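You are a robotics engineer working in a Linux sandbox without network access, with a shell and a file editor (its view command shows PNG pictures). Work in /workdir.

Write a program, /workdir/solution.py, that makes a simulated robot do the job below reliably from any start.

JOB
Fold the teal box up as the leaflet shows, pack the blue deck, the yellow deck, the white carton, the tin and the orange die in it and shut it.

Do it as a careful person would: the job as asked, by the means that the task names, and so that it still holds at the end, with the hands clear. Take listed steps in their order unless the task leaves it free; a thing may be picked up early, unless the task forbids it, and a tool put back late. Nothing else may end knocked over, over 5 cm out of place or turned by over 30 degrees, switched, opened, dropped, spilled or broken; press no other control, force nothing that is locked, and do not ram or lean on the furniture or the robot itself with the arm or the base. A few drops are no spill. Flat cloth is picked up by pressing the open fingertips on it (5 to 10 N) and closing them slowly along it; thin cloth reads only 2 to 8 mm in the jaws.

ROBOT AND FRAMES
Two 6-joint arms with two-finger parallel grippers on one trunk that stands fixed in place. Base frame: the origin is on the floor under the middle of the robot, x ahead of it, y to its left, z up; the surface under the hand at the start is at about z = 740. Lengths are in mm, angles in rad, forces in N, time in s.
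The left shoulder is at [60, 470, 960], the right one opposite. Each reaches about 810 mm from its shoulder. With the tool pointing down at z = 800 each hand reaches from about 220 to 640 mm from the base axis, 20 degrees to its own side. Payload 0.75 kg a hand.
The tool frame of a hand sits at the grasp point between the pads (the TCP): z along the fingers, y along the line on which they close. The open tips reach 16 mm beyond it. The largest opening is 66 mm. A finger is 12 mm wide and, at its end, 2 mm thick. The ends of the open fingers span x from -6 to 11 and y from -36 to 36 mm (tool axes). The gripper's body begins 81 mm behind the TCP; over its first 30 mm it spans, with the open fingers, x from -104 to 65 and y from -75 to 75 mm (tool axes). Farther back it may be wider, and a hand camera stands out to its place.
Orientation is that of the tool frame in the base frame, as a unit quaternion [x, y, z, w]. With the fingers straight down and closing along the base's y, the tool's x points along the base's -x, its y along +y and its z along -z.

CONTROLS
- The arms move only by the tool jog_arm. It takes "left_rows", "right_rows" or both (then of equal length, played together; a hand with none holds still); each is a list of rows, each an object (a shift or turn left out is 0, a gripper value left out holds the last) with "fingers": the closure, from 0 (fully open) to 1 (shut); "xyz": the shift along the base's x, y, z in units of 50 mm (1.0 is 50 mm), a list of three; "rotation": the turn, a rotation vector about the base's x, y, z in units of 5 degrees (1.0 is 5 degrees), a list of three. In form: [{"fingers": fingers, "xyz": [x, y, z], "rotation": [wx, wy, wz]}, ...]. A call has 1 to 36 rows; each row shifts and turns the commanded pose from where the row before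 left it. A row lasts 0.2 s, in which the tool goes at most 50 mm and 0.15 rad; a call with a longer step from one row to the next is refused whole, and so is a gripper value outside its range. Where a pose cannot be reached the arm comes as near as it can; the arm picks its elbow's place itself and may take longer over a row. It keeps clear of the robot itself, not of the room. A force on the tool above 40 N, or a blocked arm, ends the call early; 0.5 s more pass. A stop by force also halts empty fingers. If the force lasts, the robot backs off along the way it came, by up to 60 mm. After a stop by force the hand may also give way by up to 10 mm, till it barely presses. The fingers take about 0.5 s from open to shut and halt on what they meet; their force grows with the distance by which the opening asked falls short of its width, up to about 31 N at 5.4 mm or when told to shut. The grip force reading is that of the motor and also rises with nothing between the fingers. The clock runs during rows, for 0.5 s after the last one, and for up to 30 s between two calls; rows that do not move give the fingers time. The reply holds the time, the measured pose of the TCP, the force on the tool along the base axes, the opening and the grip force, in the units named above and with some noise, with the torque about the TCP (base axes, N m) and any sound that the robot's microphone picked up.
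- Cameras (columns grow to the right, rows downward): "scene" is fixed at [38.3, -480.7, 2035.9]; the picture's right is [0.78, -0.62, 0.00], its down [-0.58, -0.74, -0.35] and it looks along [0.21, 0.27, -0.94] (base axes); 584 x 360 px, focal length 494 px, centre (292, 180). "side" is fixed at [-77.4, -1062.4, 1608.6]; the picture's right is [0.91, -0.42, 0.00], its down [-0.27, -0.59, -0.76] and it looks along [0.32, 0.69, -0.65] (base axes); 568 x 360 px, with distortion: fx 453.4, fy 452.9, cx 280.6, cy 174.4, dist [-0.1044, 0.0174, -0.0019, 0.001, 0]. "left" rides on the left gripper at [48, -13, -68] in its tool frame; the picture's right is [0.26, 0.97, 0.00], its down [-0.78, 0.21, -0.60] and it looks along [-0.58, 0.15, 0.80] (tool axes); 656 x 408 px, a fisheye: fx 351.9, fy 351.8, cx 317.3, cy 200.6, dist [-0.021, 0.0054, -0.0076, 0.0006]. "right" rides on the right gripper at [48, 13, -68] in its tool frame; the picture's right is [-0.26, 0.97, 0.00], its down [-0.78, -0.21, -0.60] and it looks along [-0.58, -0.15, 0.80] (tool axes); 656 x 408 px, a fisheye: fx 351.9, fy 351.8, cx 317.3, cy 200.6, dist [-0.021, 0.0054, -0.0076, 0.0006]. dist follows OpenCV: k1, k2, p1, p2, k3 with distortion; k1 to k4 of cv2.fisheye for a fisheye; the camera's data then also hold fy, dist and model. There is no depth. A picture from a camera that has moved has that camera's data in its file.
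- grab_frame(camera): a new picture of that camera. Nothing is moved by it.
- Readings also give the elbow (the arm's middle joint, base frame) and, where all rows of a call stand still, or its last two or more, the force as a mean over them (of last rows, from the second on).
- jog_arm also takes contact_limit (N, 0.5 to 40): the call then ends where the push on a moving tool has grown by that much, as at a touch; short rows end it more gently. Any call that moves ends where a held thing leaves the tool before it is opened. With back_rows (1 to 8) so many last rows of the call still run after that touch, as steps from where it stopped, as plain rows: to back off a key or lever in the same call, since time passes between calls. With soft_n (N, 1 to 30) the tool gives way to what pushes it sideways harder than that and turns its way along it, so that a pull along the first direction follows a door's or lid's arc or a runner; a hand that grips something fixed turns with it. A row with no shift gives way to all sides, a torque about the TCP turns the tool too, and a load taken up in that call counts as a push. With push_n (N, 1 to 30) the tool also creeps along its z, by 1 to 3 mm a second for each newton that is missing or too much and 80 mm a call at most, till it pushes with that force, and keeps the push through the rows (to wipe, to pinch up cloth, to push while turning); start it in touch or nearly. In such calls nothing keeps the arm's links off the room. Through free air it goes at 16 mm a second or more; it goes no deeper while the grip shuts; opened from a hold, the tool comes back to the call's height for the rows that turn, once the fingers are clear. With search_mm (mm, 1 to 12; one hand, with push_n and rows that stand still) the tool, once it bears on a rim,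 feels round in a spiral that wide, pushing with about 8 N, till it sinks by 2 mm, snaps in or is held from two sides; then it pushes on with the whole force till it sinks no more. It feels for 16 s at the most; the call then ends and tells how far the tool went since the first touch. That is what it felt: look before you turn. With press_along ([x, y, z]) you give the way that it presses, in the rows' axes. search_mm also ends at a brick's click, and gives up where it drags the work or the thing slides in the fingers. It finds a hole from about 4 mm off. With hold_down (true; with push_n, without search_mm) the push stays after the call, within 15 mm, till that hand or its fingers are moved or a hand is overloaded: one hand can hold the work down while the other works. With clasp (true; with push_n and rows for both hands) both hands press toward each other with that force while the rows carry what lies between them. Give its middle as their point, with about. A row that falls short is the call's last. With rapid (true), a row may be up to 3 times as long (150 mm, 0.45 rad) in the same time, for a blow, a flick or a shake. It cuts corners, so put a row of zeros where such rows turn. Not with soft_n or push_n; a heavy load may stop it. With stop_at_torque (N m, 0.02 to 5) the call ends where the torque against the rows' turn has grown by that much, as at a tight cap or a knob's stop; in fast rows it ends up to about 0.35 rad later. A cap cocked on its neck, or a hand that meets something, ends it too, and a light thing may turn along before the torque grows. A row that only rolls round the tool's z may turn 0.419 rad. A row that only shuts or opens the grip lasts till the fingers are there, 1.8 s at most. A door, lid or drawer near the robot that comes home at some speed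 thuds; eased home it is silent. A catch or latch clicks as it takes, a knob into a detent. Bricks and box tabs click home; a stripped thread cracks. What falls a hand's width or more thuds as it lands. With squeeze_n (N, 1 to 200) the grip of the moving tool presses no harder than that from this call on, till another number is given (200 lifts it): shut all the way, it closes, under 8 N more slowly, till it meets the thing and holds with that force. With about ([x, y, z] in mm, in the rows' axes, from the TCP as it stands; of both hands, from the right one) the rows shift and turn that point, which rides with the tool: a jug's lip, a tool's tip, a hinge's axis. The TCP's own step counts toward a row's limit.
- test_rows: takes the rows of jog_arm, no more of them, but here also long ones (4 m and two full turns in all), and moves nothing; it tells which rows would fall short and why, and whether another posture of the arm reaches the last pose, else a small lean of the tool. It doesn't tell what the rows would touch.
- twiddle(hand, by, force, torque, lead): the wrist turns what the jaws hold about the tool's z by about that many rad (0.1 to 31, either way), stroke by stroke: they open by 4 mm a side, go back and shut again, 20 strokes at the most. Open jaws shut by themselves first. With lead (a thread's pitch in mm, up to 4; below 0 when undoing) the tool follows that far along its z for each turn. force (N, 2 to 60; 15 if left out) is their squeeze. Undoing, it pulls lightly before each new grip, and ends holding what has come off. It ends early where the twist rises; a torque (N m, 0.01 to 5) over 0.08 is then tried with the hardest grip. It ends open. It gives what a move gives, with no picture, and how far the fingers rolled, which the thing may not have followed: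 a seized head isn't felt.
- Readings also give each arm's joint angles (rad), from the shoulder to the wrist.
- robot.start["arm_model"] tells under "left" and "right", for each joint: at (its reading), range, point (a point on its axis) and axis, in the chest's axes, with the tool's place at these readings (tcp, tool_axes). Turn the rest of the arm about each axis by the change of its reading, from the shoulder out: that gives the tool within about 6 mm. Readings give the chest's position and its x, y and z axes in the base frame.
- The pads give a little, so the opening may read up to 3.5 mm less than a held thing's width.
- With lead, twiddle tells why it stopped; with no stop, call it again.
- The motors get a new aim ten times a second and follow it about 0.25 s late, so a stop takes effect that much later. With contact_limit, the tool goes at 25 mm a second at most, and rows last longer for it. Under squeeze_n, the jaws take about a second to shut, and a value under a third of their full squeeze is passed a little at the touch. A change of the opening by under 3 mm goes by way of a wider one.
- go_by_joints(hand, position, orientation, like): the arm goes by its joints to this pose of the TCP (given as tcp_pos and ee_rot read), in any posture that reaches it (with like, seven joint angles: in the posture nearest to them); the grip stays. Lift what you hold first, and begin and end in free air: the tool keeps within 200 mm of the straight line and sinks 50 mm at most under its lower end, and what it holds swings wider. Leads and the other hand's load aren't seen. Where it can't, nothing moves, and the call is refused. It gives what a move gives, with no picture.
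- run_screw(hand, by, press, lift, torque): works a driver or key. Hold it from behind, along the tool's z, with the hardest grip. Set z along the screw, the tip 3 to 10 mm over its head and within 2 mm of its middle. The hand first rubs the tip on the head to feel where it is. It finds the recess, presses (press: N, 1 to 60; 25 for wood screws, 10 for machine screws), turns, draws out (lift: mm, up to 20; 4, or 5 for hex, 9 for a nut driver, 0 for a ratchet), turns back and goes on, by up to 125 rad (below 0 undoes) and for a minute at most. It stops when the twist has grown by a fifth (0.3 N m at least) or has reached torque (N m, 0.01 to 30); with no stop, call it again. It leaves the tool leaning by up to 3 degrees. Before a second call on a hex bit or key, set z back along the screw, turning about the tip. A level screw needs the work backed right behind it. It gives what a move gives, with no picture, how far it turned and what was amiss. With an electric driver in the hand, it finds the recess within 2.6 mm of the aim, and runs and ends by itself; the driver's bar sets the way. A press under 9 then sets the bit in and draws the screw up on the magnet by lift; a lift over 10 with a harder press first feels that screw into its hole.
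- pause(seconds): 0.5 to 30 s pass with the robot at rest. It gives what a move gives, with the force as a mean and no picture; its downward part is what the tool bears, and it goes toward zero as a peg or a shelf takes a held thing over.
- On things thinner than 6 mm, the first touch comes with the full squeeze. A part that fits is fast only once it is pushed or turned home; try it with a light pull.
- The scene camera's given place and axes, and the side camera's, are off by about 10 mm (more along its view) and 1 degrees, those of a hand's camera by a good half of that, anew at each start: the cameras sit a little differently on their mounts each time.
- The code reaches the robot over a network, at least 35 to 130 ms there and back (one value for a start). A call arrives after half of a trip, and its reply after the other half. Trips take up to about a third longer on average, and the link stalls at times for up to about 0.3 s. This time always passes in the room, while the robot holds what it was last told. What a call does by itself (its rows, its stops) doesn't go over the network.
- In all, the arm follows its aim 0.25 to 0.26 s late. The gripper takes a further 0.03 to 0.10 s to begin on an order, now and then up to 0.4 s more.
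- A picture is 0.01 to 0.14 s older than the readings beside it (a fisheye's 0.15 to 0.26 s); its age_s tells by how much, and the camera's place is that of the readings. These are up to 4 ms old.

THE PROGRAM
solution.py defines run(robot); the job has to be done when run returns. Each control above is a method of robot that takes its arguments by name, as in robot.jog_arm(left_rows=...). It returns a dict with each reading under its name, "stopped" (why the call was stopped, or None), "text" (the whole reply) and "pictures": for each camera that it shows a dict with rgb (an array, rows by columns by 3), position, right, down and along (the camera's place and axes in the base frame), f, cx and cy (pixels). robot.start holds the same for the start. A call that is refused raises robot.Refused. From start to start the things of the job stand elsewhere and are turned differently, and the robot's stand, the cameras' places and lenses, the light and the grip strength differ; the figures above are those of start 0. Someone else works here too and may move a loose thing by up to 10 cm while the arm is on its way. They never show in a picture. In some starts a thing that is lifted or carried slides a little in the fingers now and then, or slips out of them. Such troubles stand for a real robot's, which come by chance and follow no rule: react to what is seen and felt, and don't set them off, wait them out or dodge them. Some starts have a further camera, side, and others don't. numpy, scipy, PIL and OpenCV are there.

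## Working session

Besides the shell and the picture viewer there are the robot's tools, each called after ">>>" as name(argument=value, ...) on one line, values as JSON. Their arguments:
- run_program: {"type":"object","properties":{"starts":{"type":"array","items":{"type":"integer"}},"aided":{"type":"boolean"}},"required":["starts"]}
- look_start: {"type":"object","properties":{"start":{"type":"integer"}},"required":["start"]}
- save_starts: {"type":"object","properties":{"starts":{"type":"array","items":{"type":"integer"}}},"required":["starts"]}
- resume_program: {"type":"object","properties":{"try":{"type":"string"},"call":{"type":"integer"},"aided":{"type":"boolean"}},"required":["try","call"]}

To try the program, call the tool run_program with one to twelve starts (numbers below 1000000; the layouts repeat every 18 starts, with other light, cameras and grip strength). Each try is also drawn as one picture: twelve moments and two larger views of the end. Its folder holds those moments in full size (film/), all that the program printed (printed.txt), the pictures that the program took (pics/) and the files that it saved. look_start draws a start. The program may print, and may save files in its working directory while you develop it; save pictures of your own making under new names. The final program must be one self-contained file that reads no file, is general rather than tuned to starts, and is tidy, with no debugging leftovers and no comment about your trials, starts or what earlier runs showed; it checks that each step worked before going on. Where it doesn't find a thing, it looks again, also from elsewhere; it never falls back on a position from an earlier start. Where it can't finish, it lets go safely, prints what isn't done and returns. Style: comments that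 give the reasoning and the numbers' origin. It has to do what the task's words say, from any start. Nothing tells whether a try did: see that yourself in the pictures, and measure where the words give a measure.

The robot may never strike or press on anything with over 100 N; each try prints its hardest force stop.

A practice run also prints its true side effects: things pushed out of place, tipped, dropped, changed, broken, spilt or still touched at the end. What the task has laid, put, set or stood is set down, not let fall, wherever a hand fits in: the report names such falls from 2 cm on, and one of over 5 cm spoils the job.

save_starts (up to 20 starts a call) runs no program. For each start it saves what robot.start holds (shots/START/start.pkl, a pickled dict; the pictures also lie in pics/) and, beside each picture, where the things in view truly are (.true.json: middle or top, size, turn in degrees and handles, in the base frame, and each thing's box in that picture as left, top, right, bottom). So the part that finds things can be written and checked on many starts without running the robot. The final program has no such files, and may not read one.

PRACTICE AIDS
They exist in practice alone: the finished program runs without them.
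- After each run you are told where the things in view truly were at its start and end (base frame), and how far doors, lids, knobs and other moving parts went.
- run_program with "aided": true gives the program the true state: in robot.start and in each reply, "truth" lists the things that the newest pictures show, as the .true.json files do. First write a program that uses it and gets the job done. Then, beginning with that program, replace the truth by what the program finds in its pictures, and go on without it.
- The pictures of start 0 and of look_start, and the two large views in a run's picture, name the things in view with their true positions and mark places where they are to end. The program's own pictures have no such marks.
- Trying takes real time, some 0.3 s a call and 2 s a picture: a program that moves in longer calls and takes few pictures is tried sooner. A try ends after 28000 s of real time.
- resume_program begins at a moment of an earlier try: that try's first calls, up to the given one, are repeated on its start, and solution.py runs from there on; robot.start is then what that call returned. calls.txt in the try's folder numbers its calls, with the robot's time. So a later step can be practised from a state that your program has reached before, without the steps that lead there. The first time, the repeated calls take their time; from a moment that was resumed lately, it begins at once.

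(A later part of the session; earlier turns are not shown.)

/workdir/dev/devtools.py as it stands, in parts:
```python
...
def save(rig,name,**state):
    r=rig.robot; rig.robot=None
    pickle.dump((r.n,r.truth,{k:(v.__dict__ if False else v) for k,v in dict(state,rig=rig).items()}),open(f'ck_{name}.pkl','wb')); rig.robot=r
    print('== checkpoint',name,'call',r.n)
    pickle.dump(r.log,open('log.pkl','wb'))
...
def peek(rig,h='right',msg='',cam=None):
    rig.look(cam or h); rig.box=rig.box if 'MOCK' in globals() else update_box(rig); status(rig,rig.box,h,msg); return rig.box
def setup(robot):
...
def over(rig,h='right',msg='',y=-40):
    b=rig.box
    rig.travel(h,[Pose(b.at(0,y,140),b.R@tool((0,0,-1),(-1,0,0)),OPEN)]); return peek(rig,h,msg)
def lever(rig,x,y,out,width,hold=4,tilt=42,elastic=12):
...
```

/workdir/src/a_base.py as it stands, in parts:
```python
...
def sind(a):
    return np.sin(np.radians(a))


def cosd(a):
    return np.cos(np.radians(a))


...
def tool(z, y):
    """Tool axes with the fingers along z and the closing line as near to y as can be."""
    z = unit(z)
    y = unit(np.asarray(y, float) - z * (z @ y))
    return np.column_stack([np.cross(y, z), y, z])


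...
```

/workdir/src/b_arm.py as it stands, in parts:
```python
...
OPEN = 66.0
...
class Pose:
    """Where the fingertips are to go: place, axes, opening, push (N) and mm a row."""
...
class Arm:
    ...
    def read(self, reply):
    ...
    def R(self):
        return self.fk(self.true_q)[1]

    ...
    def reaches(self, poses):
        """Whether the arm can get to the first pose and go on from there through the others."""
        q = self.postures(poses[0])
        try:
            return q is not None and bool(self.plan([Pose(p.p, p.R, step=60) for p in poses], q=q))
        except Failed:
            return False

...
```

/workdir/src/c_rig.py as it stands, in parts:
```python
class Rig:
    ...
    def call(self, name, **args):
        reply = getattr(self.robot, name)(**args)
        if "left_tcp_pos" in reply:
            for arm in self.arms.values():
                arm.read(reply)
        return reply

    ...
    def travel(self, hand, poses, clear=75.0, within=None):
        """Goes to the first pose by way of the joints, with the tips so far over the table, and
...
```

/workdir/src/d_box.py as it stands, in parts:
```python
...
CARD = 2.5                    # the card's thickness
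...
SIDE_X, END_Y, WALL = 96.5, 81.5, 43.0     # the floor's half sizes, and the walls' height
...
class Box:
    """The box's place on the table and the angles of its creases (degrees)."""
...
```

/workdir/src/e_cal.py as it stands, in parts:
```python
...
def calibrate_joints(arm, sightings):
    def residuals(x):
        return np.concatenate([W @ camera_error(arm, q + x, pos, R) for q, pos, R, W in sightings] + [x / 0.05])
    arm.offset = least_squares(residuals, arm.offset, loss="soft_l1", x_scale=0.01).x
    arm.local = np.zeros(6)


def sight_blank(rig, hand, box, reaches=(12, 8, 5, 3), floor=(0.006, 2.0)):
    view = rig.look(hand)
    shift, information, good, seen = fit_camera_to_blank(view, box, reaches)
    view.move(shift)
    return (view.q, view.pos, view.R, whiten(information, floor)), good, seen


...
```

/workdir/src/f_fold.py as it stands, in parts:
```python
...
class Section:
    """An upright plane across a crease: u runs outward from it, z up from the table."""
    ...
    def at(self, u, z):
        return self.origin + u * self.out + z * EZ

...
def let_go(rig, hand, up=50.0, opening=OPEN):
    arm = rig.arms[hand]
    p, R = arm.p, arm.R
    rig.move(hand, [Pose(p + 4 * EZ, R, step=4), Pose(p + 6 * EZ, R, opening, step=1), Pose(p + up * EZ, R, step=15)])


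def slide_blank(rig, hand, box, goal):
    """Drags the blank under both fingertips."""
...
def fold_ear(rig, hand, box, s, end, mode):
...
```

```bash
cd /workdir; cat src/c_rig.py src/d_box.py src/e_cal.py
```

```text
class Rig:
    """The robot: both arms and the cameras."""

    def __init__(self, robot):
        self.robot = robot
        self.arms = {h: Arm(h, robot.start) for h in HANDS}
        self.cameras = list(robot.start["pictures"])
        self.fixed = {c: np.zeros(6) for c in self.cameras if c not in HANDS}
        self.sounds = []
        for h, arm in self.arms.items():
            view = View(h, robot.start["pictures"][h])
            arm.camera_at = arm.read_R.T @ (view.pos - arm.read_tcp) - TIP
            arm.camera_axes = view.R @ arm.read_R

    def call(self, name, **args):
        reply = getattr(self.robot, name)(**args)
        if "left_tcp_pos" in reply:
            for arm in self.arms.values():
                arm.read(reply)
        return reply

    def play(self, plans, **options):
        """Runs planned rows (hand -> steps). Returns why the robot stopped, if it did."""
        count = max(len(steps) for steps in plans.values())
        plans = {h: steps + steps[-1:] * (count - len(steps)) for h, steps in plans.items()}
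        for first in range(0, count, 36):
            part = {h: steps[first:first + 36] for h, steps in plans.items()}
            reply = self.call("jog_arm", **{h + "_rows": self.arms[h].rows(s) for h, s in part.items()}, **options)
            for h, steps in part.items():
                arm = self.arms[h]
                arm.order, arm.slack, arm.opening_asked, arm.push = steps[-1]
                if reply["stopped"] or "short" in reply["text"]:
                    # The command is then left about where the arm stands.
                    arm.slack, arm.push = np.zeros(6), np.zeros(3)
                    arm.order = arm.q - arm.droop(arm.true_q) + arm.bias
            if reply["stopped"] or "short" in reply["text"]:
                return reply["stopped"] or "fell short"
        return None

    def move(self, hand, poses, begin=None, rest=1, **options):
        steps = self.arms[hand].plan(poses, begin)
        return self.play({hand: steps + steps[-1:] * rest}, **options)

    def go(self, hand, poses, within=None):
        """A move through free air, corrected till the fingertips are so near their aim."""
        arm = self.arms[hand]
        self.move(hand, poses)
        arm.learn_bias()
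        end = poses[-1]
        for _ in range(5 if within else 0):
            if np.linalg.norm(arm.p - end.p) < within:
                break
            self.move(hand, [end])
            arm.learn_bias()

    def travel(self, hand, poses, clear=75.0, within=None):
        """Goes to the first pose by way of the joints, with the tips so far over the table, and
        then on through the others."""
        arm, first = self.arms[hand], poses[0]
        a, b = arm.true_q, arm.postures(first)
        if b is None:
            raise Failed(f"the {hand} arm can't reach {first.p.round()}")
        count = int(np.abs(b - a).max() / 0.3) + 1
        way = []
        for s in np.arange(count + 1) / count:
            p, R, _ = arm.fk(a + s * (b - a))
            p[2] = max(p[2], TABLE + clear)
            way.append(Pose(p, R, first.opening if s else None, step=45))
        self.go(hand, way + poses, within)

    def look(self, name):
        view = View(name, self.call("grab_frame", camera=name)["pictures"][name])
        if name in HANDS:
            self.place_view(view, self.arms[name])
        else:
            view.move(self.fixed[name])
        return view

    @staticmethod
    def place_view(view, arm):
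        p, R, _ = arm.fk(arm.true_q)
        view.pos, view.R = p + R @ arm.camera_at, arm.camera_axes @ R.T
        view.opening, view.q = arm.opening, arm.q.copy()


def finger_edges(opening, side):
    """Outline of a finger's end as its camera sees it (from the tips, tool axes): a point on
    the outer edge, the two corners of the end, a point on the inner edge."""
    y = opening / 2
    return np.array([[8.0, y + 8.5, -13.0], [5.3, y, 0], [-5.2, y, 0], [-8.4, y, -15.0]]) * [1, side, 1]


def calibrate_mount(arm, view):
    """The camera sits some mm off on its mount: its place follows from the fingertips."""
    light = np.minimum(view.rgb.max(2), 110).astype(float)
    starts, ends, signs = [], [], []
    for side in (-1, 1):
        edge = finger_edges(view.opening, side)
        for a, b in zip(edge[:-1], edge[1:]):
            for s in np.linspace(0.15, 0.85, 10):
                starts.append(a + s * (b - a))
                ends.append(starts[-1] + unit(b - a))
                signs.append(-side)

    def seen(at):
        a, b = (view.pixels((np.array(p) - at) @ arm.camera_axes.T) for p in (starts, ends))
        d = (b - a) / np.linalg.norm(b - a, axis=1)[:, None]
        return a, np.column_stack([d[:, 1], -d[:, 0]]) * np.array(signs)[:, None]

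    blurred = cv2.GaussianBlur(light, (0, 0), 2)
    best, top = None, -np.inf
    for shift in np.mgrid[-12:12.1:1, -12:12.1:1, -9:9.1:3].reshape(3, -1).T:
        uv, n = seen(arm.camera_at + shift)
        score = np.nansum(np.minimum(sample(blurred, uv + 3 * n) - sample(blurred, uv - 3 * n), 40))
        if score > top:
            best, top = arm.camera_at + shift, score
    for reach in (7, 4, 3):
        uv, n = seen(best)
        steps = np.arange(-reach, reach + 0.1, 0.5)
        profile = np.nan_to_num(sample(light, uv[:, None] + n[:, None] * steps[:, None]))
        at, height, _ = peak(gaussian_filter1d(profile, 2, axis=1, order=1), steps)
        ok, found = height > 2, uv + n * at[:, None]
        fit = least_squares(lambda x: ((seen(x)[0] - found) * n).sum(1)[ok], best, loss="cauchy")
        best = fit.x
    arm.camera_at = best
    return ok.sum(), np.median(np.abs(fit.fun)), fit.fun, ok


# ---------------------------------------------------------------- the box

CARD = 2.5                    # the card's thickness
MID = TABLE + CARD / 2
SIDE_X, END_Y, WALL = 96.5, 81.5, 43.0     # the floor's half sizes, and the walls' height
EAR_Y, TOP_Y, INNER_Y, LID_Y, FLAP_Y, WING_X = 78.3, 124.5, 131.5, -124.6, -277.6, 92.0


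def _mirrored(half):
    return half + [(-x, y) for x, y in reversed(half)]


def _panels():
    """name -> (parent, point on the crease, its axis, outline), as the blank lies flat. The
    box's x runs across it, its y toward the wall that rolls over. A positive angle folds up."""
    panels = {
        "floor": (None, None, None, _mirrored([(SIDE_X, END_Y), (SIDE_X, -END_Y)])),
        "front": ("floor", (0, END_Y), EX, _mirrored([(96.5, TOP_Y), (96.5, END_Y)])),
        "top": ("front", (0, TOP_Y), EX, _mirrored([(93.2, INNER_Y), (93.2, TOP_Y)])),
        "inner": ("top", (0, INNER_Y), EX, _mirrored([(90, 171), (93.2, INNER_Y)])),
        "back": ("floor", (0, -END_Y), -EX, _mirrored([(96.5, -END_Y), (96.5, LID_Y)])),
        "lid": ("back", (0, LID_Y), -EX, _mirrored([(WING_X, LID_Y), (WING_X, FLAP_Y)])),
        "flap": ("lid", (0, FLAP_Y), -EX, _mirrored([(87.8, FLAP_Y), (76.2, -311.7)])),
    }
    for s in (1, -1):
        def flip(outline):
            return [(s * x, y) for x, y in outline][::s]
        panels[f"side{s}"] = ("floor", (s * SIDE_X, 0), -s * EY, flip(
            [(SIDE_X, EAR_Y), (139.5, EAR_Y), (139.5, -EAR_Y), (SIDE_X, -EAR_Y)]))
        panels[f"front ear{s}"] = (f"side{s}", (0, EAR_Y), EX, flip(
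            [(99.3, 132.8), (126.8, 132.8), (137.4, 113.6), (137.4, EAR_Y), (99.3, EAR_Y)]))
        panels[f"back ear{s}"] = (f"side{s}", (0, -EAR_Y), -EX, flip(
            [(99.3, -EAR_Y), (137.8, -EAR_Y), (137.8, -106.3), (128.2, -125.3), (99.3, -125.3)]))
        panels[f"wing{s}"] = ("lid", (s * WING_X, 0), -s * EY, flip(
            [(WING_X, -127.7), (105, -133.3), (118, -148), (128.1, -166.7), (128.1, -256.5), (WING_X, -269.6)]))
    return panels


PANELS = _panels()
TABS = [((s * 36, 174), (s * 68, 174))[::s] for s in (1, -1)]


class Box:
    """The box's place on the table and the angles of its creases (degrees)."""

    def __init__(self, x, y, yaw):
        self.x, self.y, self.yaw = x, y, yaw
        self.angle = {name: 0.0 for name in PANELS}

    @property
    def R(self):
        return turn(EZ, self.yaw)

    def at(self, x, y, z=0.0):
        """World place of a point given in the box's axes, z from the table."""
        return self.R @ vec(x, y, z) + [self.x, self.y, TABLE]

    def local(self, p):
        return (np.asarray(p) - [self.x, self.y, TABLE]) @ self.R

    def frames(self):
        """Each panel's turn and shift from the flat blank into the world."""
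        out = {}
        for name, (parent, point, axis, _) in PANELS.items():
            if parent is None:
                out[name] = (self.R, vec(self.x, self.y, MID))
            else:
                R, t = out[parent]
                R1, c = R @ turn(axis, self.angle[name]), vec(*point, 0)
                out[name] = (R1, t + R @ c - R1 @ c)
        return out

    def bent(self, angles):
        other = Box(self.x, self.y, self.yaw)
        other.angle = {**self.angle, **angles}
        return other

    def holding(self, name, x, y, along, side, opening=0.0, step=5.0):
        """Fingers that lie along a panel, their tips at (x, y) of the flat blank."""
        R, t = self.frames()[name]
        return Pose(R @ vec(x, y, 0) + t, tool(R @ vec(*along, 0), side * R[:, 2]), opening, step=step)


def _flat_outline(spacing=4.0):
    """Points along the flat blank's rim with their outward normals."""
    shapes = [np.array(p[3], np.float32) for p in PANELS.values()]
    edges = [(a, b) for s in shapes for a, b in zip(s, np.roll(s, -1, 0))] + [np.array(t) for t in TABS]
    points, normals = [], []
    for a, b in edges:
        length = np.linalg.norm(b - a)
        d = (b - a) / length
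        n = vec(-d[1], d[0])
        for s in np.arange(2.5, length - 2, spacing):
            p = a + s * d
            on_tab = abs(p[1] - 171) < 0.1 and 32 < abs(p[0]) < 72
            if not on_tab and all(cv2.pointPolygonTest(c, tuple(p + 6 * n), True) < -2 for c in shapes):
                points.append([*p, 0])
                normals.append([*n, 0])
    return np.array(points), np.array(normals)


RIM, RIM_NORMALS = _flat_outline()


def tealness(rgb):
    rgb = rgb.astype(np.float32)
    return (rgb[..., 1] + rgb[..., 2]) / 2 - rgb[..., 0]


def find_rim(view, points, normals, reach, shift=None):
    """Where, along the normal in the picture, teal ends near each projected point."""
    uv = view.project(points, shift)
    along = view.project(points + np.cross(normals, EZ), shift) - uv
    n = np.column_stack([along[:, 1], -along[:, 0]]) / (np.linalg.norm(along, axis=1)[:, None] + 1e-9)
    n *= np.sign(((view.project(points + normals, shift) - uv) * n).sum(1))[:, None]
    steps = np.arange(-reach - 4, reach + 4.1, 0.5)
    line = uv[:, None] + n[:, None] * steps[:, None]
    teal, light = sample(tealness(view.rgb), line), sample(view.rgb.mean(2), line)
    at, height, k = peak(-gaussian_filter1d(np.nan_to_num(teal), 2, axis=1, order=1)[:, 8:-8], steps[8:-8])
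    i = np.arange(len(uv))
    # What lies beyond has to be neither teal nor the black of the robot.
    ok = (height > 3) & (teal[i, k + 2] > 18) & (teal[i, k + 14] < 15) & (light[i, k + 14] > 55)
    return uv + n * at[:, None], n, ok & ~np.isnan(teal).any(1)


def fit_camera_to_blank(view, box, reaches, sigma=(0.1, 20.0)):
    """The camera's shift that lays the flat blank's rim over the one in the picture."""
    points, normals = RIM @ box.R.T + box.at(0, 0, CARD), RIM_NORMALS @ box.R.T
    x, prior = np.zeros(6), np.repeat(sigma, 3)
    for reach in reaches:
        found, n, ok = find_rim(view, points, normals, reach, x)
        fit = least_squares(lambda x: np.r_[((view.project(points[ok], x) - found[ok]) * n[ok]).sum(1), x / prior],
                            x, loss="cauchy", f_scale=max(0.7, reach / 5), x_scale=prior)
        x = fit.x
    error = np.abs(fit.fun[:-6])
    return x, fit.jac.T @ fit.jac, int((error < 1).sum()), ok.sum()


def camera_error(arm, q, pos, R):
    """The shift from the hand camera's place at joint angles q to a place (pos, R)."""
    p1, R1, _ = arm.fk(q)
    return np.r_[log_rot(R.T @ arm.camera_axes @ R1.T), pos - p1 - R1 @ arm.camera_at]


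def whiten(information, floor=(0.003, 0.5)):
    """Weights for a camera's shift; the floor stands for what the picture's fit can't know."""
    spread = np.linalg.inv(information) * 0.25 + np.diag(np.repeat(floor, 3) ** 2)
    return np.linalg.inv(np.linalg.cholesky(spread))


def calibrate_joints(arm, sightings):
    def residuals(x):
        return np.concatenate([W @ camera_error(arm, q + x, pos, R) for q, pos, R, W in sightings] + [x / 0.05])
    arm.offset = least_squares(residuals, arm.offset, loss="soft_l1", x_scale=0.01).x
    arm.local = np.zeros(6)


def sight_blank(rig, hand, box, reaches=(12, 8, 5, 3), floor=(0.006, 2.0)):
    view = rig.look(hand)
    shift, information, good, seen = fit_camera_to_blank(view, box, reaches)
    view.move(shift)
    return (view.q, view.pos, view.R, whiten(information, floor)), good, seen


def correct(rig, hand, box):
    arm = rig.arms[hand]
    (q, pos, R, W), good, seen = sight_blank(rig, hand, box, floor=(0.002, 0.2))
    before = arm.p
    arm.local = least_squares(lambda x: np.r_[W @ camera_error(arm, q + arm.offset + x, pos, R), x / 0.01],
                              arm.local, x_scale=0.01).x
    return good, seen, arm.p - before
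```

```bash
cd /workdir; cat src/f_fold.py dev/devtools.py exp/e10.py build.sh
```

```text
# ---------------------------------------------------------------- folding

SPRING = 25.0     # degrees by which a crease springs back


class Section:
    """An upright plane across a crease: u runs outward from it, z up from the table."""

    def __init__(self, box, x, y, outward, camera, lean=0.0):
        self.origin, self.out, self.lean = box.at(x, y), box.R @ unit([*outward, 0]), lean
        self.side = np.sign(np.cross(self.out, -EZ) @ box.R @ [*camera, 0])

    def at(self, u, z):
        return self.origin + u * self.out + z * EZ

    def local(self, p):
        return vec((p - self.origin) @ self.out, p[2] - TABLE)

    def pose(self, u, z, tilt, opening, finger=0, ask=None, push=0, step=5.0):
        """The outer fingertip (finger = 1), the inner one (-1) or their middle (0) at (u, z).
        A positive tilt leans the hand inward, which raises the outer finger."""
        across = cosd(tilt) * self.out + sind(tilt) * EZ
        R = tool(sind(tilt) * self.out - cosd(tilt) * EZ, self.side * across)
        p = self.at(u, z) - finger * across * opening / 2 - R[:, 2] * TIP_HALF * abs(sind(self.lean))
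        return Pose(p, R @ turn(EY, -self.lean),
                    opening if ask is None else ask, (0, 0, -push), step)

    def holding(self, angle, r, opening=0.0, lift=0.0, step=5.0):
        """The fingers along a panel that stands at this angle, their tips r from the crease."""
        return self.pose(r * cosd(angle), CARD / 2 + r * sind(angle) + lift, angle - 90, opening, step=step)

    def tip(self, arm, finger):
        return self.local(arm.p + finger * self.side * arm.R[:, 1] * arm.opening / 2)

    def tilt(self, arm):
        return np.degrees(np.arcsin(self.side * arm.R[2, 1]))


class Lever:
    """One hand folding a panel: the inner fingertip pins the blank a little inside the crease,
    and the outer finger works on the panel. All forces stay between the two fingers."""

    def __init__(self, rig, hand, cut, width):
        self.rig, self.hand, self.arm, self.cut, self.width = rig, hand, rig.arms[hand], cut, width
        self.pin = self.behind = self.last = self.level = None

    def pose(self, tilt, span, squeeze=0.0, push=15, step=1.5):
        # Tilted, the finger stands on the far corner of its 2 mm end.
        return self.cut.pose(self.pin - 2 * (1 - cosd(tilt)), CARD + 2 * sind(max(tilt, 0)), tilt, span, -1,
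                             ask=span - squeeze, push=push, step=step)

    def move(self, poses, rest=0, **options):
        self.rig.move(self.hand, poses, begin=self.last, rest=rest, **options)
        self.last = poses[-1]

    def span(self, tilt, angle):
        return self.behind * cosd(tilt) + self.width * cosd(angle - tilt)

    def seat(self):
        cut, arm = self.cut, self.arm
        edge, wide = self.width + 3, min(self.width + 26, OPEN)
        self.rig.travel(self.hand, [cut.pose(edge + 1, z, -4.5, wide, 1, step=s) for z, s in ((60, 30), (6, 12))], within=1.2)
        self.move([cut.pose(edge + 1, 0, -4.5, wide, 1, push=20, step=2)], squeeze_n=4.5)
        for tilt in np.arange(-3.6, -0.5, 0.5):
            both = cut.pose(edge, 0, tilt, wide, 1, push=20, step=0.5)
            self.move([cut.pose(edge, 0, -4.5, arm.opening, 1, push=20), cut.pose(edge, 0, -4.5, wide, 1, push=20, step=2),
                       both, both, cut.pose(edge, 0, tilt, wide - 8, 1, ask=wide - 11, push=20, step=0.8)], rest=2)
            print('.',end='')
            if arm.opening > wide - 8.5 and arm.grip > 3 or 'MOCK' in globals():
                self.pin, self.level = edge - arm.opening - 4, tilt + 0.3
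                self.move([self.pose(tilt, arm.opening, 7, push=20), self.pose(tilt + 2.5, arm.opening, 7, push=20, step=0.3)], squeeze_n=8)
                self.behind = arm.opening - self.width
                print('behind %.1f'%self.behind,arm.grip,end='; ')
                return arm.grip > 2
        return False

    def rock(self, rest, tilt):
        """Rocks the hand over with the panel's edge squeezed: the edge sticks to the finger."""
        depth = self.width * sind(rest - self.level) - self.behind * sind(self.level)
        # Tilted, the push on the pin closes the fingers by itself, so the motor has to ease off.
        for tilts, squeeze in (((2, 8, 12, 16), 7), (np.arange(tilt, 17, -4)[::-1], 2.5)):
            poses = []
            for t in tilts:
                angle = t + np.degrees(np.arcsin(min((self.behind * sind(t) + depth) / self.width, 0.85)))
                self.pin -= 1.5 if t == 2 else 0.3
                poses.append(self.pose(t, self.span(t, angle), 7, push=21, step=2))
            if poses:
                self.move(poses, squeeze_n=squeeze)
                error = self.arm.opening - self.span(t, angle)
                print('rock %.0f %.1f g%.0f'%(angle,error,self.arm.grip),end='; ')
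                if error < -5.5 and rest < 22:
                    return t, None
        return t, angle

    def bite(self, tilt, rest):
        """Lets the panel spring back, and takes its edge again, farther up the finger."""
        level = self.level + rest / 8
        poses = [self.pose(tilt, OPEN, step=3), self.pose(level, OPEN, step=4)]
        # A pin farther from the crease makes the panel outrun the hand by more.
        room = min(OPEN - 1.5 - self.span(0, rest), 25 - self.behind)
        if rest > 20 and room > 3:
            for self.pin in (self.pin, self.pin - room - 1):
                poses.append(self.pose(level, OPEN, push=0, step=3))
                poses[-1].p += 3 * EZ
            self.behind += room
        self.move(poses + [self.pose(level, OPEN), self.pose(level, self.span(level, rest), 7, push=21)], rest=2, squeeze_n=5)
        print('bite %.1f %.1f'%(self.behind,self.arm.opening - self.span(level, rest)),end='; ')

    def ratchet(self, elastic=12):
        rest = 0
        for _ in range(6):
            tilt, angle = self.rock(rest, 16 if rest < 3 else 38 if rest < 22 else 42)
            if rest >= 22:
                return True
            rest = max(rest, 0.56 * (angle - elastic), 3) if angle else rest
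            self.bite(tilt, rest)
        return False

    def close(self, tilt, to=None):
        to = to or 0.62 * self.behind * cosd(tilt)
        self.move([self.pose(tilt, s, 1, push=22) for s in np.linspace(self.arm.opening, to, 10)[1:]], rest=2, squeeze_n=8)
        print('closed',self.arm.opening,self.arm.grip)

    def release(self, tilt):
        self.move([self.pose(tilt, s) for s in np.linspace(self.arm.opening, 50, 6)[1:]] + [self.pose(5, 55, step=5)])


def let_go(rig, hand, up=50.0, opening=OPEN):
    arm = rig.arms[hand]
    p, R = arm.p, arm.R
    rig.move(hand, [Pose(p + 4 * EZ, R, step=4), Pose(p + 6 * EZ, R, opening, step=1), Pose(p + up * EZ, R, step=15)])


def slide_blank(rig, hand, box, goal):
    """Drags the blank under both fingertips."""
    def pose(b, z, push, step):
        return Pose(b.at(0, -50, CARD + z), b.R @ tool(-EZ, EY), OPEN, (0, 0, -push), step)
    # It first leaves the board, and then turns.
    half = Box(box.x, min(box.y - 10, (box.y + goal.y) / 2), box.yaw)
    rig.travel(hand, [pose(box, 50, 0, 30), pose(box, 5, 0, 12)], within=2)
    rig.move(hand, [pose(box, 0, 18, 3), pose(half, 0, 18, 8), pose(goal, 0, 18, 4), pose(goal, 5, 0, 3), pose(goal, 70, 0, 20)])


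def fold_ear(rig, hand, box, s, end, mode):
    name, arm = f"{'front' if end > 0 else 'back'} ear{s}", rig.arms[hand]
    for side in (1, -1):
        def pose(angle, up=17, opening=0.0, step=5.0, wall=89, push=0):
            p = box.bent({name: angle, f'side{s}': wall}).holding(name, s * (SIDE_X + up), end * (EAR_Y + 32), (-s, 0), side, opening, step)
            p.push = vec(0, 0, -push)
            return p
        now = box.angle[name]
        arc = [pose(a, wall=np.interp(a,(30,90),(89,82)), push=mode*np.interp(a,(40,90),(0,5))) for a in np.linspace(now, 140, 7)]
        if arm.reaches(arc):
            break
    rig.travel(hand, [pose(now, 70, 40), pose(now, 17, 40, 12)], within=1.5)
    rig.move(hand, [pose(now, opening=0)], rest=3, squeeze_n=200)
    if not mode:
        for p in arc[-2:]: p.step=0.8
    rig.move(hand, arc, rest=15)
    peek(rig,hand,name)
    rig.move(hand, [pose(110, wall=82), pose(82, wall=82), pose(82, opening=30, wall=82), pose(82, opening=30, wall=82), pose(82, 70, 30, 15)])


import pickle, os
np.set_printoptions(suppress=True, linewidth=200, precision=1)
TN={'front wall':'front','wall top':'top','inner wall':'inner','back wall':'back','lid':'lid','lid flap':'flap','left side':'side1','right side':'side-1','left front ear':'front ear1','right front ear':'front ear-1','left back ear':'back ear1','right back ear':'back ear-1','left lid wing':'wing1','right lid wing':'wing-1'}
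class Spy:
    """counts calls, keeps the truth"""
    def __init__(s,robot,n=0):
        s._r=robot; s.n=n; s.start=robot.start; s.truth={}; s.Refused=robot.Refused; s.log=[]; s.fresh=set(); s.take(robot.start)
    def take(s,r):
        if 'truth' in r and r.get('pictures'):
            s.fresh=set()
            for t in r['truth']: s.truth[t['name']]=t; s.fresh.add(t['name'])
    def __getattr__(s,name):
        def f(**k):
            s.n+=1; r=getattr(s._r,name)(**k); s.take(r); s.last=r
            extra=[l for l in r['text'].split('\n') if not l.startswith(('left_','right_','chest','time','taken','left joints','right joints','truth'))]
            if extra or r['stopped']: print('  !!',s.n,r['stopped'],extra)
            s.log.append((s.n,name,k,{a:b for a,b in r.items() if a!='pictures'}))
            return r
        return f
def angles(spy):
    return {TN[n[9:]]:round(t["now"]) for n,t in spy.truth.items() if n[9:] in TN and n in spy.fresh and abs(t["now"])>=1.5}
def true_box(spy):
    t=spy.truth['teal box']; b=Box(t['centre'][0],t['centre'][1],wrap(t['yaw']-180))
    for n,u in spy.truth.items():
        if n[9:] in TN: b.angle[TN[n[9:]]]=u['now']
    return b
def status(rig,box,h,msg=''):
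    a=rig.arms[h]; t=rig.robot.truth.get('teal box',{})
    Rb=box.R.T@a.R
    I=lambda v:','.join('%d'%round(x) for x in v)
    print(f'{rig.robot.n} {msg} {h[0]} p',','.join('%.1f'%x for x in box.local(a.p)),'z',I(Rb[:,2]*100),'op',a.opening,'g',a.grip,'F',I(a.force@box.R),*(('|',I(t.get('centre')),t.get('yaw'),t.get('tilt'),str(angles(rig.robot)).replace("'",'').replace(': ','=')) if rig.robot.log and rig.robot.log[-1][1]=='grab_frame' else ()))
def save(rig,name,**state):
    r=rig.robot; rig.robot=None
    pickle.dump((r.n,r.truth,{k:(v.__dict__ if False else v) for k,v in dict(state,rig=rig).items()}),open(f'ck_{name}.pkl','wb')); rig.robot=r
    print('== checkpoint',name,'call',r.n)
    pickle.dump(r.log,open('log.pkl','wb'))
def restore(robot,path):
    n,truth,state=pickle.load(open('/workdir/runs/'+path,'rb'))
    spy=Spy(robot,n); spy.truth={**truth,**spy.truth}; state['rig'].robot=spy
    return state
import sys,types
_m=types.ModuleType('sol'); sys.modules['sol']=_m
for _n,_c in list(globals().items()):
    if isinstance(_c,type) and _c.__module__==__name__: _c.__module__='sol'; setattr(_m,_n,_c)
def true_box(spy):
    t=spy.truth['teal box']; b=Box(t['centre'][0],t['centre'][1],wrap(t['yaw']-180))
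    for n,u in spy.truth.items():
        if n[9:] in TN: b.angle[TN[n[9:]]]=u['now']
    ys=[]
    for n,s in (('teal box front wall',1),('teal box back wall',-1)):
        if n in spy.fresh: ys.append(np.degrees(np.arctan2(*(s*np.array(spy.truth[n]['axis'])[1::-1]))))
    if ys: b.yaw=b.yaw+np.clip(wrap(np.mean(ys)-b.yaw,180),-.5,.5)
    return b
def peek(rig,h='right',msg='',cam=None):
    rig.look(cam or h); rig.box=rig.box if 'MOCK' in globals() else update_box(rig); status(rig,rig.box,h,msg); return rig.box
def setup(robot):
    rig=Rig(Spy(robot)); box=rig.box=true_box(rig.robot)
    for h in HANDS:
        v=View(h,robot.start['pictures'][h]); rig.place_view(v,rig.arms[h]); calibrate_mount(rig.arms[h],v)
    R=box.R
    for h,views in (('left',(((0,170,170),(-.0,-.45,-1),(1,0,0)),((-60,130,150),(.4,-.5,-1),(0,1,0)),((30,150,200),(.4,-.7,-1),(.5,1,0)))),
                    ('right',(((0,-60,150),(-.5,0,-1),(0,1,0)),((-40,0,130),(0,-.4,-1),(-1,.3,0)),((60,-20,130),(.1,-.3,-1),(-1,0,0)),((0,-120,150),(0,.1,-1),(-1,0,0))))):
        S=[]; a=rig.arms[h]
        for (x,y,z),zz,yy in views:
            try: rig.travel(h,[Pose(box.at(x,y,z),R@tool(zz,yy))])
            except Failed as e: print(e); continue
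            s,good,seen=sight_blank(rig,h,box,(40,30,20,12,8,5,3)); S.append(s); calibrate_joints(a,S)
        if h=='left': rig.go(h,[Pose((330,300,1000),tool((0,0,-1),(0,1,0)))])
    return rig,box

def update_box(rig):
    b=true_box(rig.robot)
    if 'teal box' not in rig.robot.fresh: b.x,b.y,b.yaw=rig.box.x,rig.box.y,rig.box.yaw; print('   (box not in view)')
    for n,m in TN.items():
        if 'teal box '+n not in rig.robot.fresh: b.angle[m]=rig.box.angle[m]
    return b

def over(rig,h='right',msg='',y=-40):
    b=rig.box
    rig.travel(h,[Pose(b.at(0,y,140),b.R@tool((0,0,-1),(-1,0,0)),OPEN)]); return peek(rig,h,msg)
def lever(rig,x,y,out,width,hold=4,tilt=42,elastic=12):
    h='right'; a=rig.arms[h]
    for cam in ((out[1],-out[0]),(-out[1],out[0])):
        cut=Section(rig.box,x,y,out,cam)
        if a.reaches([cut.pose(width-30,0,t,0) for t in (-4,20,tilt)]): break
    L=Lever(rig,h,cut,width)
    if L.seat() or 'MOCK' in globals():
        L.ratchet(elastic); L.close(tilt); rig.call('pause',seconds=hold); L.release(tilt)
    let_go(rig,h,60); return peek(rig,h,'free')

def run(robot):
    rig,box=setup(robot); h='right'; a=rig.arms[h]
    x=np.clip(box.x,375,415); goal=Box(x,-185-.9*(x-375),0)
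    slide_blank(rig,h,box,goal); rig.box=goal; peek(rig,h,'slid'); save(rig,'slid')
    for s in (-1,1):
        lever(rig,s*SIDE_X,0,(s,0),WALL)
        if 'MOCK' in globals(): rig.box.angle[f'side{s}']=76
    save(rig,'sides')
    for s,end in ((1,1),(1,-1),(-1,-1),(-1,1)):
        fold_ear(rig,h,rig.box,s,end,s>0); peek(rig,h,'free')
    over(rig); save(rig,'ears')
#!/bin/bash
cd /workdir; cat src/[a-y]_*.py dev/devtools.py "$1" > solution.py; python3 -m py_compile solution.py
```

```bash
cd /workdir; cat dev/mock.py dev/show.py; cp src/f_fold.py dev/f_fold_v1.py; cat runs/030_start4/printed.txt | cut -c1-420 | head -30
```

```text
# dry run: perfect arms, stale pictures.  mock.py START
import sys,os,pickle,runpy,numpy as np,io,contextlib
from scipy.spatial.transform import Rotation as Rot
os.makedirs('/tmp/mock',exist_ok=True); os.chdir('/tmp/mock')
G=runpy.run_path('/workdir/solution.py'); G=G['run'].__globals__
st=pickle.load(open(f'/workdir/shots/{sys.argv[1]}/start.pkl','rb'))
import json
th={}
for c in ['scene','side','left','right']:
    for t in json.load(open(f'/workdir/shots/{sys.argv[1]}/pics/000_{c}.true.json'))['things']: th[t['name']]=t
st['truth']=list(th.values())
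class Rb:
    start=st
    class Refused(Exception): pass
    def __getattr__(s,n):
        def f(**k):
            for h in('left','right'):
                rows=k.get(h+'_rows',[]); assert len(rows)<=36
                for r in rows: assert np.linalg.norm(r['xyz'])<1 and np.linalg.norm(r['rotation'])*5<8.59,r
            return dict(stopped=None,text='',pictures={k['camera']:st['pictures'][k['camera']]} if 'camera' in k else {})
        return f
play=G['Rig'].play
def play2(self,plans,**o):
    r=play(self,plans,**o)
    for h in plans:
        a=self.arms[h]; a.q=a.order+a.droop(a.q)-a.bias-a.slack-a.give(a.q,a.push); a.opening=a.opening_asked; a.grip=10
    return r
G['Rig'].play=play2
G['MOCK']=True
if 'correct' in G: G['correct']=lambda *a,**k:None
if 'calibrate_joints' in G: G['calibrate_joints']=lambda *a,**k:None
b=io.StringIO()
try:
    with contextlib.redirect_stdout(b): G['run'](Rb())
    print('mock ok')
finally:
    if len(sys.argv)>2: print(b.getvalue())
import sys,glob,cv2,numpy as np,os
# show.py run [n1 n2 ...|-k for last k] 
run=sorted(glob.glob('/workdir/runs/'+sys.argv[1]+'*'))[-1] if sys.argv[1]!='L' else sorted(glob.glob('/workdir/runs/*'))[-1]
fs=sorted(glob.glob(run+'/pics/*.png'),key=lambda f:int(os.path.basename(f).split('_')[0])); fs=[f for f in fs if '/000_' not in f]
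a=sys.argv[2:]; cols=3
if a and a[0].startswith('c'): cols=int(a[0][1:]); a=a[1:]
if not a: print([os.path.basename(f)[:-4] for f in fs]); sys.exit()
if a[0].startswith('-'): fs=fs[int(a[0]):]
else: fs=[fs[int(i)] for i in a]
ims=[]
for f in fs:
    im=cv2.imread(f)
    if 'left' in f or 'right' in f: im=cv2.rotate(im,cv2.ROTATE_180)
    im=(255*(im/255.)**0.75).astype(np.uint8)
    im=cv2.resize(im,(656,408),interpolation=cv2.INTER_CUBIC); cv2.putText(im,os.path.basename(f)[:-4],(4,18),0,.6,(0,255,255),2); ims.append(im)
cols=min(cols,len(ims))
while len(ims)%cols: ims.append(ims[0]*0)
g=np.vstack([np.hstack(ims[i:i+cols]) for i in range(0,len(ims),cols)])
if g.shape[1]>1600: g=cv2.resize(g,None,fx=1600/g.shape[1],fy=1600/g.shape[1],interpolation=cv2.INTER_AREA)
cv2.imwrite('/tmp/a.png',g)
the right arm can't reach [ 458. -106.  890.]
the right arm can't reach [503. -50. 870.]
15 slid r p -1.8,-62.8,70.9 z -1,0,-100 op 66.0 g 0.1 F -1,-1,-2 | 406,-210,742 -170.0 0 {}
== checkpoint slid call 15
.behind 16.6 4.9; rock 27 -0.4 g6; bite 16.6 0.4; rock 35 0.1 g6; rock 65 -1.8 g4; bite 25.0 0.3; rock 64 2.3 g4; rock 100 -9.7 g0; closed 14.7 6.4
33 free r p -102.4,-5.7,68.4 z -8,-1,-100 op 65.4 g 0.0 F 0,0,-2 | 423,-203,742 -169.0 0 {front ear-1=-3, side-1=82, back ear-1=-3}
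......behind 21.2 4.8; rock 25 -7.3 g0; bite 21.2 0.3; rock 25 -6.8 g0; bite 21.2 0.5; rock 25 -7.9 g0; bite 21.2 0.5; rock 25 -6.9 g0; bite 21.2 0.4; rock 25 -7.1 g0; bite 21.2 0.5; rock 25 -7.2 g0; bite 21.2 0.4; closed 10.0 0.0
66 free r p 102.2,1.1,64.8 z 10,0,-100 op 66.4 g 0.0 F -1,-1,-1 | 415,-208,741 -169.0 0 {side-1=82}
== checkpoint sides call 66
77 front ear1 r p 79.9,49.1,17.6 z -14,-3,-99 op 0.0 g 25.6 F -2,-1,1 | 415,-208,741 -169.0 0 {front ear-1=-3, side-1=82}
79 free r p 67.3,81.5,71.0 z -3,-2,-100 op 29.9 g 0.0 F 7,4,-1 | 415,-208,741 -169.0 0 {front ear-1=-3, side-1=82}
85 back ear1 r p 76.7,-53.4,19.2 z -16,1,-99 op 0.0 g 26.1 F -3,-2,0 | 415,-208,741 -169.0 0 {side-1=82, back ear-1=-3}
87 free r p 66.4,-82.1,72.5 z -3,0,-100 op 30.1 g 0.0 F 5,1,-2 | 415,-208,741 -169.0 0 {side-1=82, back ear-1=-3}
93 back ear-1 r p -74.6,-57.2,23.2 z 14,-5,-99 op 1.6 g 33.7 F 2,1,0 | 390,-190,743 -154.0 1 {front ear-1=-3, side-1=83, back ear-1=125}
95 free r p -71.5,-90.1,74.6 z 1,-1,-100 op 30.0 g 0.1 F 0,1,-2 | 391,-189,742 -154.0 0 {front ear-1=-3, side-1=80, back ear-1=69}
103 front ear-1 r p -74.5,63.4,23.3 z 12,5,-99 op 2.0 g 33.4 F 2,2,0 | 380,-230,742 -174.0 1 {front ear-1=121, side-1=86, back ear-1=69}
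105 free r p -73.1,95.6,73.3 z 1,1,-100 op 29.9 g 0.0 F 0,0,-2 | 379,-229,742 -173.0 0 {front ear-1=66, side-1=83, back ear-1=69}
107  r p -0.1,-41.3,142.9 z 0,0,-100 op 66.2 g 0.0 F 3,2,-1 | 379,-229,742 -173.0 0 {front ear-1=66, side-1=83, back ear-1=69}
== checkpoint ears call 107
```

View /workdir/start0/pics/000_side.png

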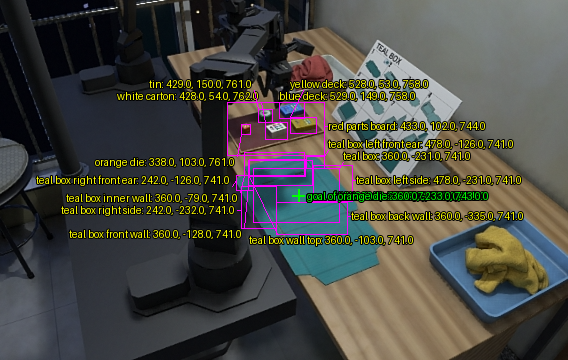

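```bash
cd /workdir; python3 - <<'E'
s=open('src/f_fold.py').read()
a=s.index('class Lever:'); b=s.index('def let_go(')
new='''class Slipped(Exception):
    """A stroke was cut short."""


class Lever:
    """One hand folding a panel: the inner fingertip pins the blank a little inside the crease,
    and the outer finger works on the panel. All forces stay between the two fingers."""

    def __init__(self, rig, hand, cut, width):
        self.rig, self.hand, self.arm, self.cut, self.width = rig, hand, rig.arms[hand], cut, width
        self.pin = self.behind = self.last = None
        self.level = -2.0

    def pose(self, tilt, span, squeeze=0.0, push=15, step=1.5):
        # Tilted, the finger stands on the far corner of its 2 mm end.
        return self.cut.pose(self.pin - 2 * (1 - cosd(tilt)), CARD + 2 * sind(max(tilt, 0)), tilt, span, -1,
                             ask=span - squeeze, push=push, step=step)

    def move(self, poses, rest=0, **options):
        if self.rig.move(self.hand, poses, begin=self.last, rest=rest, **options):
            raise Slipped
        self.last = poses[-1]

    def span(self, tilt, angle):
        return self.behind * cosd(tilt) + self.width * cosd(angle - tilt)

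    def seat(self, margin):
        cut, arm = self.cut, self.arm
        edge, wide = self.width + margin, min(self.width + 26, OPEN)
        self.rig.travel(self.hand, [cut.pose(edge + 1, z, -4.5, wide, 1, step=s) for z, s in ((60, 30), (6, 12))], within=1.2)
        self.move([cut.pose(edge + 1, 0, -4.5, wide, 1, push=20, step=2)], squeeze_n=4.5)
        for tilt in np.arange(-3.6, -0.5, 0.5):
            both = cut.pose(edge, 0, tilt, wide, 1, push=20, step=0.5)
            self.move([cut.pose(edge, 0, -4.5, arm.opening, 1, push=20), cut.pose(edge, 0, -4.5, wide, 1, push=20, step=2),
                       both, both, cut.pose(edge, 0, tilt, wide - 8, 1, ask=wide - 11, push=20, step=0.8)], rest=2)
            print('.',end='')
            if arm.opening > wide - 8.5 and arm.grip > 3 or 'MOCK' in globals():
                self.pin, self.level = edge - arm.opening - 4, tilt + 0.3
                o=arm.opening
                self.move([self.pose(tilt, arm.opening, 7, push=20), self.pose(tilt + 2.5, arm.opening, 7, push=20, step=0.3)], squeeze_n=8)
                self.behind = arm.opening - self.width
                print('op %.1f behind %.1f'%(o,self.behind),arm.grip,end='; ')
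                if arm.grip > 2:
                    return
                break
        raise Slipped

    def meet(self, rest):
        """Takes a raised edge: the outer finger shoves the blank along by a little, which
        makes the distance from the edge to the pin exact."""
        cut = self.cut
        reach = self.width * cosd(rest) + CARD / 2 * sind(rest)
        self.behind = min(25.0, OPEN - 2 - reach)
        wide, z = reach + self.behind, np.interp(rest, (6, 15), (1.5, 3))
        self.pin = -self.behind - 1
        self.rig.travel(self.hand, [cut.pose(reach + 6, h, -3, wide, 1, step=s) for h, s in ((75, 30), (z + 2, 12))], within=1.5)
        self.move([cut.pose(reach - 1, z, -3, wide, 1, step=2), self.pose(-1, wide),
                   self.pose(-1, wide, 7, push=21)], rest=2, squeeze_n=5)
        print('meet %.1f %.1f g%.0f'%(self.behind,self.arm.opening - wide,self.arm.grip),end='; ')

    def rock(self, rest, tilt):
        """Rocks the hand over with the panel's edge squeezed: the edge sticks to the finger.
        Returns the panel's angle."""
        depth = self.width * sind(rest - self.level) - self.behind * sind(self.level)
        # Tilted, the push on the pin closes the fingers by itself, so the motor has to ease off.
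        for tilts, squeeze in (((2, 8, 12, 16), 7), (np.arange(tilt, 17, -4)[::-1], 2.5)):
            poses = []
            for t in tilts:
                angle = t + np.degrees(np.arcsin(min((self.behind * sind(t) + depth) / self.width, 0.85)))
                self.pin -= 1.5 if t == 2 else 0.3
                poses.append(self.pose(t, self.span(t, angle), 7, push=21, step=2))
            if poses:
                self.move(poses, squeeze_n=squeeze)
                error = self.arm.opening - self.span(t, angle)
                print('rock %.0f %.1f g%.0f'%(angle,error,self.arm.grip),end='; ')
        return angle

    def bite(self, tilt, rest):
        """Lets the panel spring back, and takes its edge again, farther up the finger."""
        level = self.level + rest / 8
        self.move([self.pose(tilt, OPEN, step=3), self.pose(level, OPEN, step=4), self.pose(level, OPEN),
                   self.pose(level, self.span(level, rest), 7, push=21)], rest=2, squeeze_n=5)
        print('bite %.1f'%(self.arm.opening - self.span(level, rest)),end='; ')

    def close(self, tilt, to):
        self.move([self.pose(tilt, s, 1, push=22) for s in np.linspace(self.arm.opening, to, 10)[1:]], rest=2, squeeze_n=8)
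        print('closed',self.arm.opening,self.arm.grip,end='; ')

    def release(self, tilt):
        self.move([self.pose(tilt, s) for s in np.linspace(self.arm.opening, 60, 5)[1:]] + [self.pose(5, OPEN, step=5)])

    def stroke(self, rest, margin, elastic, limit=None):
        """Raises the panel from its angle at rest as far as one hold allows."""
        try:
            if rest < 4:
                self.seat(margin)
                rest = 0
                if elastic < 15:
                    rest = 0.56 * (self.rock(0, 16) - elastic)
                    self.bite(16, rest)
            else:
                self.meet(rest)
            tilt = 38 if rest < 18 else 42
            if self.rock(rest, tilt) - tilt > 48:
                self.close(tilt, 0.62 * self.behind * cosd(tilt))
                self.rig.call("pause", seconds=4)
            self.release(tilt)
        except Slipped:
            print('slipped',end='; ')
        let_go(self.rig, self.hand, 65)


'''
s=s[:a]+new+s[b:]
s=s.replace("SPRING = 25.0     # degrees by which a crease springs back\n\n\n","")
s=s.replace("def fold_ear(rig, hand, box, s, end, mode):","def fold_ear(rig, hand, box, s, end, mode=0):").replace("    peek(rig,hand,name)\n","")
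open('src/f_fold.py','w').write(s)
d=open('dev/devtools.py').read()
a=d.index('def lever(')
d=d[:a]+'''def lever(rig,x,y,out,width,names,goal,elastic=12,tries=6,extra=0):
    h='right'; a=rig.arms[h]; margin=4
    for k in range(tries):
        rest=sum(rig.box.angle[n] for n in names)+extra
        if rest>=goal: return True
        for cam in ((out[1],-out[0]),(-out[1],out[0])):
            cut=Section(rig.box,x,y,out,cam)
            if a.reaches([cut.pose(width-30,0,t,0) for t in (-4,20,42)]): break
        Lever(rig,h,cut,width).stroke(rest,margin,elastic); peek(rig,h,'\\n   ')
        if rest<4: margin=min(margin+2,8)
        if 'MOCK' in globals(): rig.box.angle[names[0]]+=28
    return sum(rig.box.angle[n] for n in names)+extra>=goal
def recal(rig):
    h='right'; a=rig.arms[h]; box=rig.box; S=[]
    for (x,y,z),zz,yy in (((0,-60,150),(-.5,0,-1),(0,1,0)),((-40,0,130),(0,-.4,-1),(-1,.3,0)),((60,-20,130),(.1,-.3,-1),(-1,0,0)),((0,-120,150),(0,.1,-1),(-1,0,0)),((60,0,100),(.3,0,-1),(-1,0,0))):
        try: rig.travel(h,[Pose(box.at(x,y,z),box.R@tool(zz,yy))])
        except Failed as e: print(e); continue
        s,good,seen=sight_blank(rig,h,box,(20,12,8,5,3)); S.append(s); calibrate_joints(a,S)
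def place(rig):
    h='right'; x=np.clip(rig.box.x,375,415); goal=Box(x,-185-.9*(x-375),0)
    for k in range(3):
        b=rig.box
        if abs(b.yaw)<6 and np.hypot(b.x-goal.x,b.y-goal.y)<20: break
        slide_blank(rig,h,b,goal); rig.box=Box(goal.x,goal.y,0); peek(rig,h,'slid')
'''
open('dev/devtools.py','w').write(d)
E
cat > exp/e11.py <<'E'

def run(robot):
    rig,box=setup(robot); h='right'; a=rig.arms[h]
    place(rig); recal(rig); save(rig,'slid')
    for s in (-1,1):
        if not lever(rig,s*SIDE_X,-10,(s,0),WALL,[f'side{s}'],70): return
    save(rig,'sides')
    for s,end in ((1,1),(1,-1),(-1,-1),(-1,1)):
        fold_ear(rig,h,rig.box,s,end); peek(rig,h,'free')
    over(rig); save(rig,'ears')
E
./build.sh exp/e11.py; for s in 2 4 0 7; do python3 dev/mock.py $s 2>&1 | tail -1; done
```

```text
mock ok
mock ok
mock ok
mock ok
```

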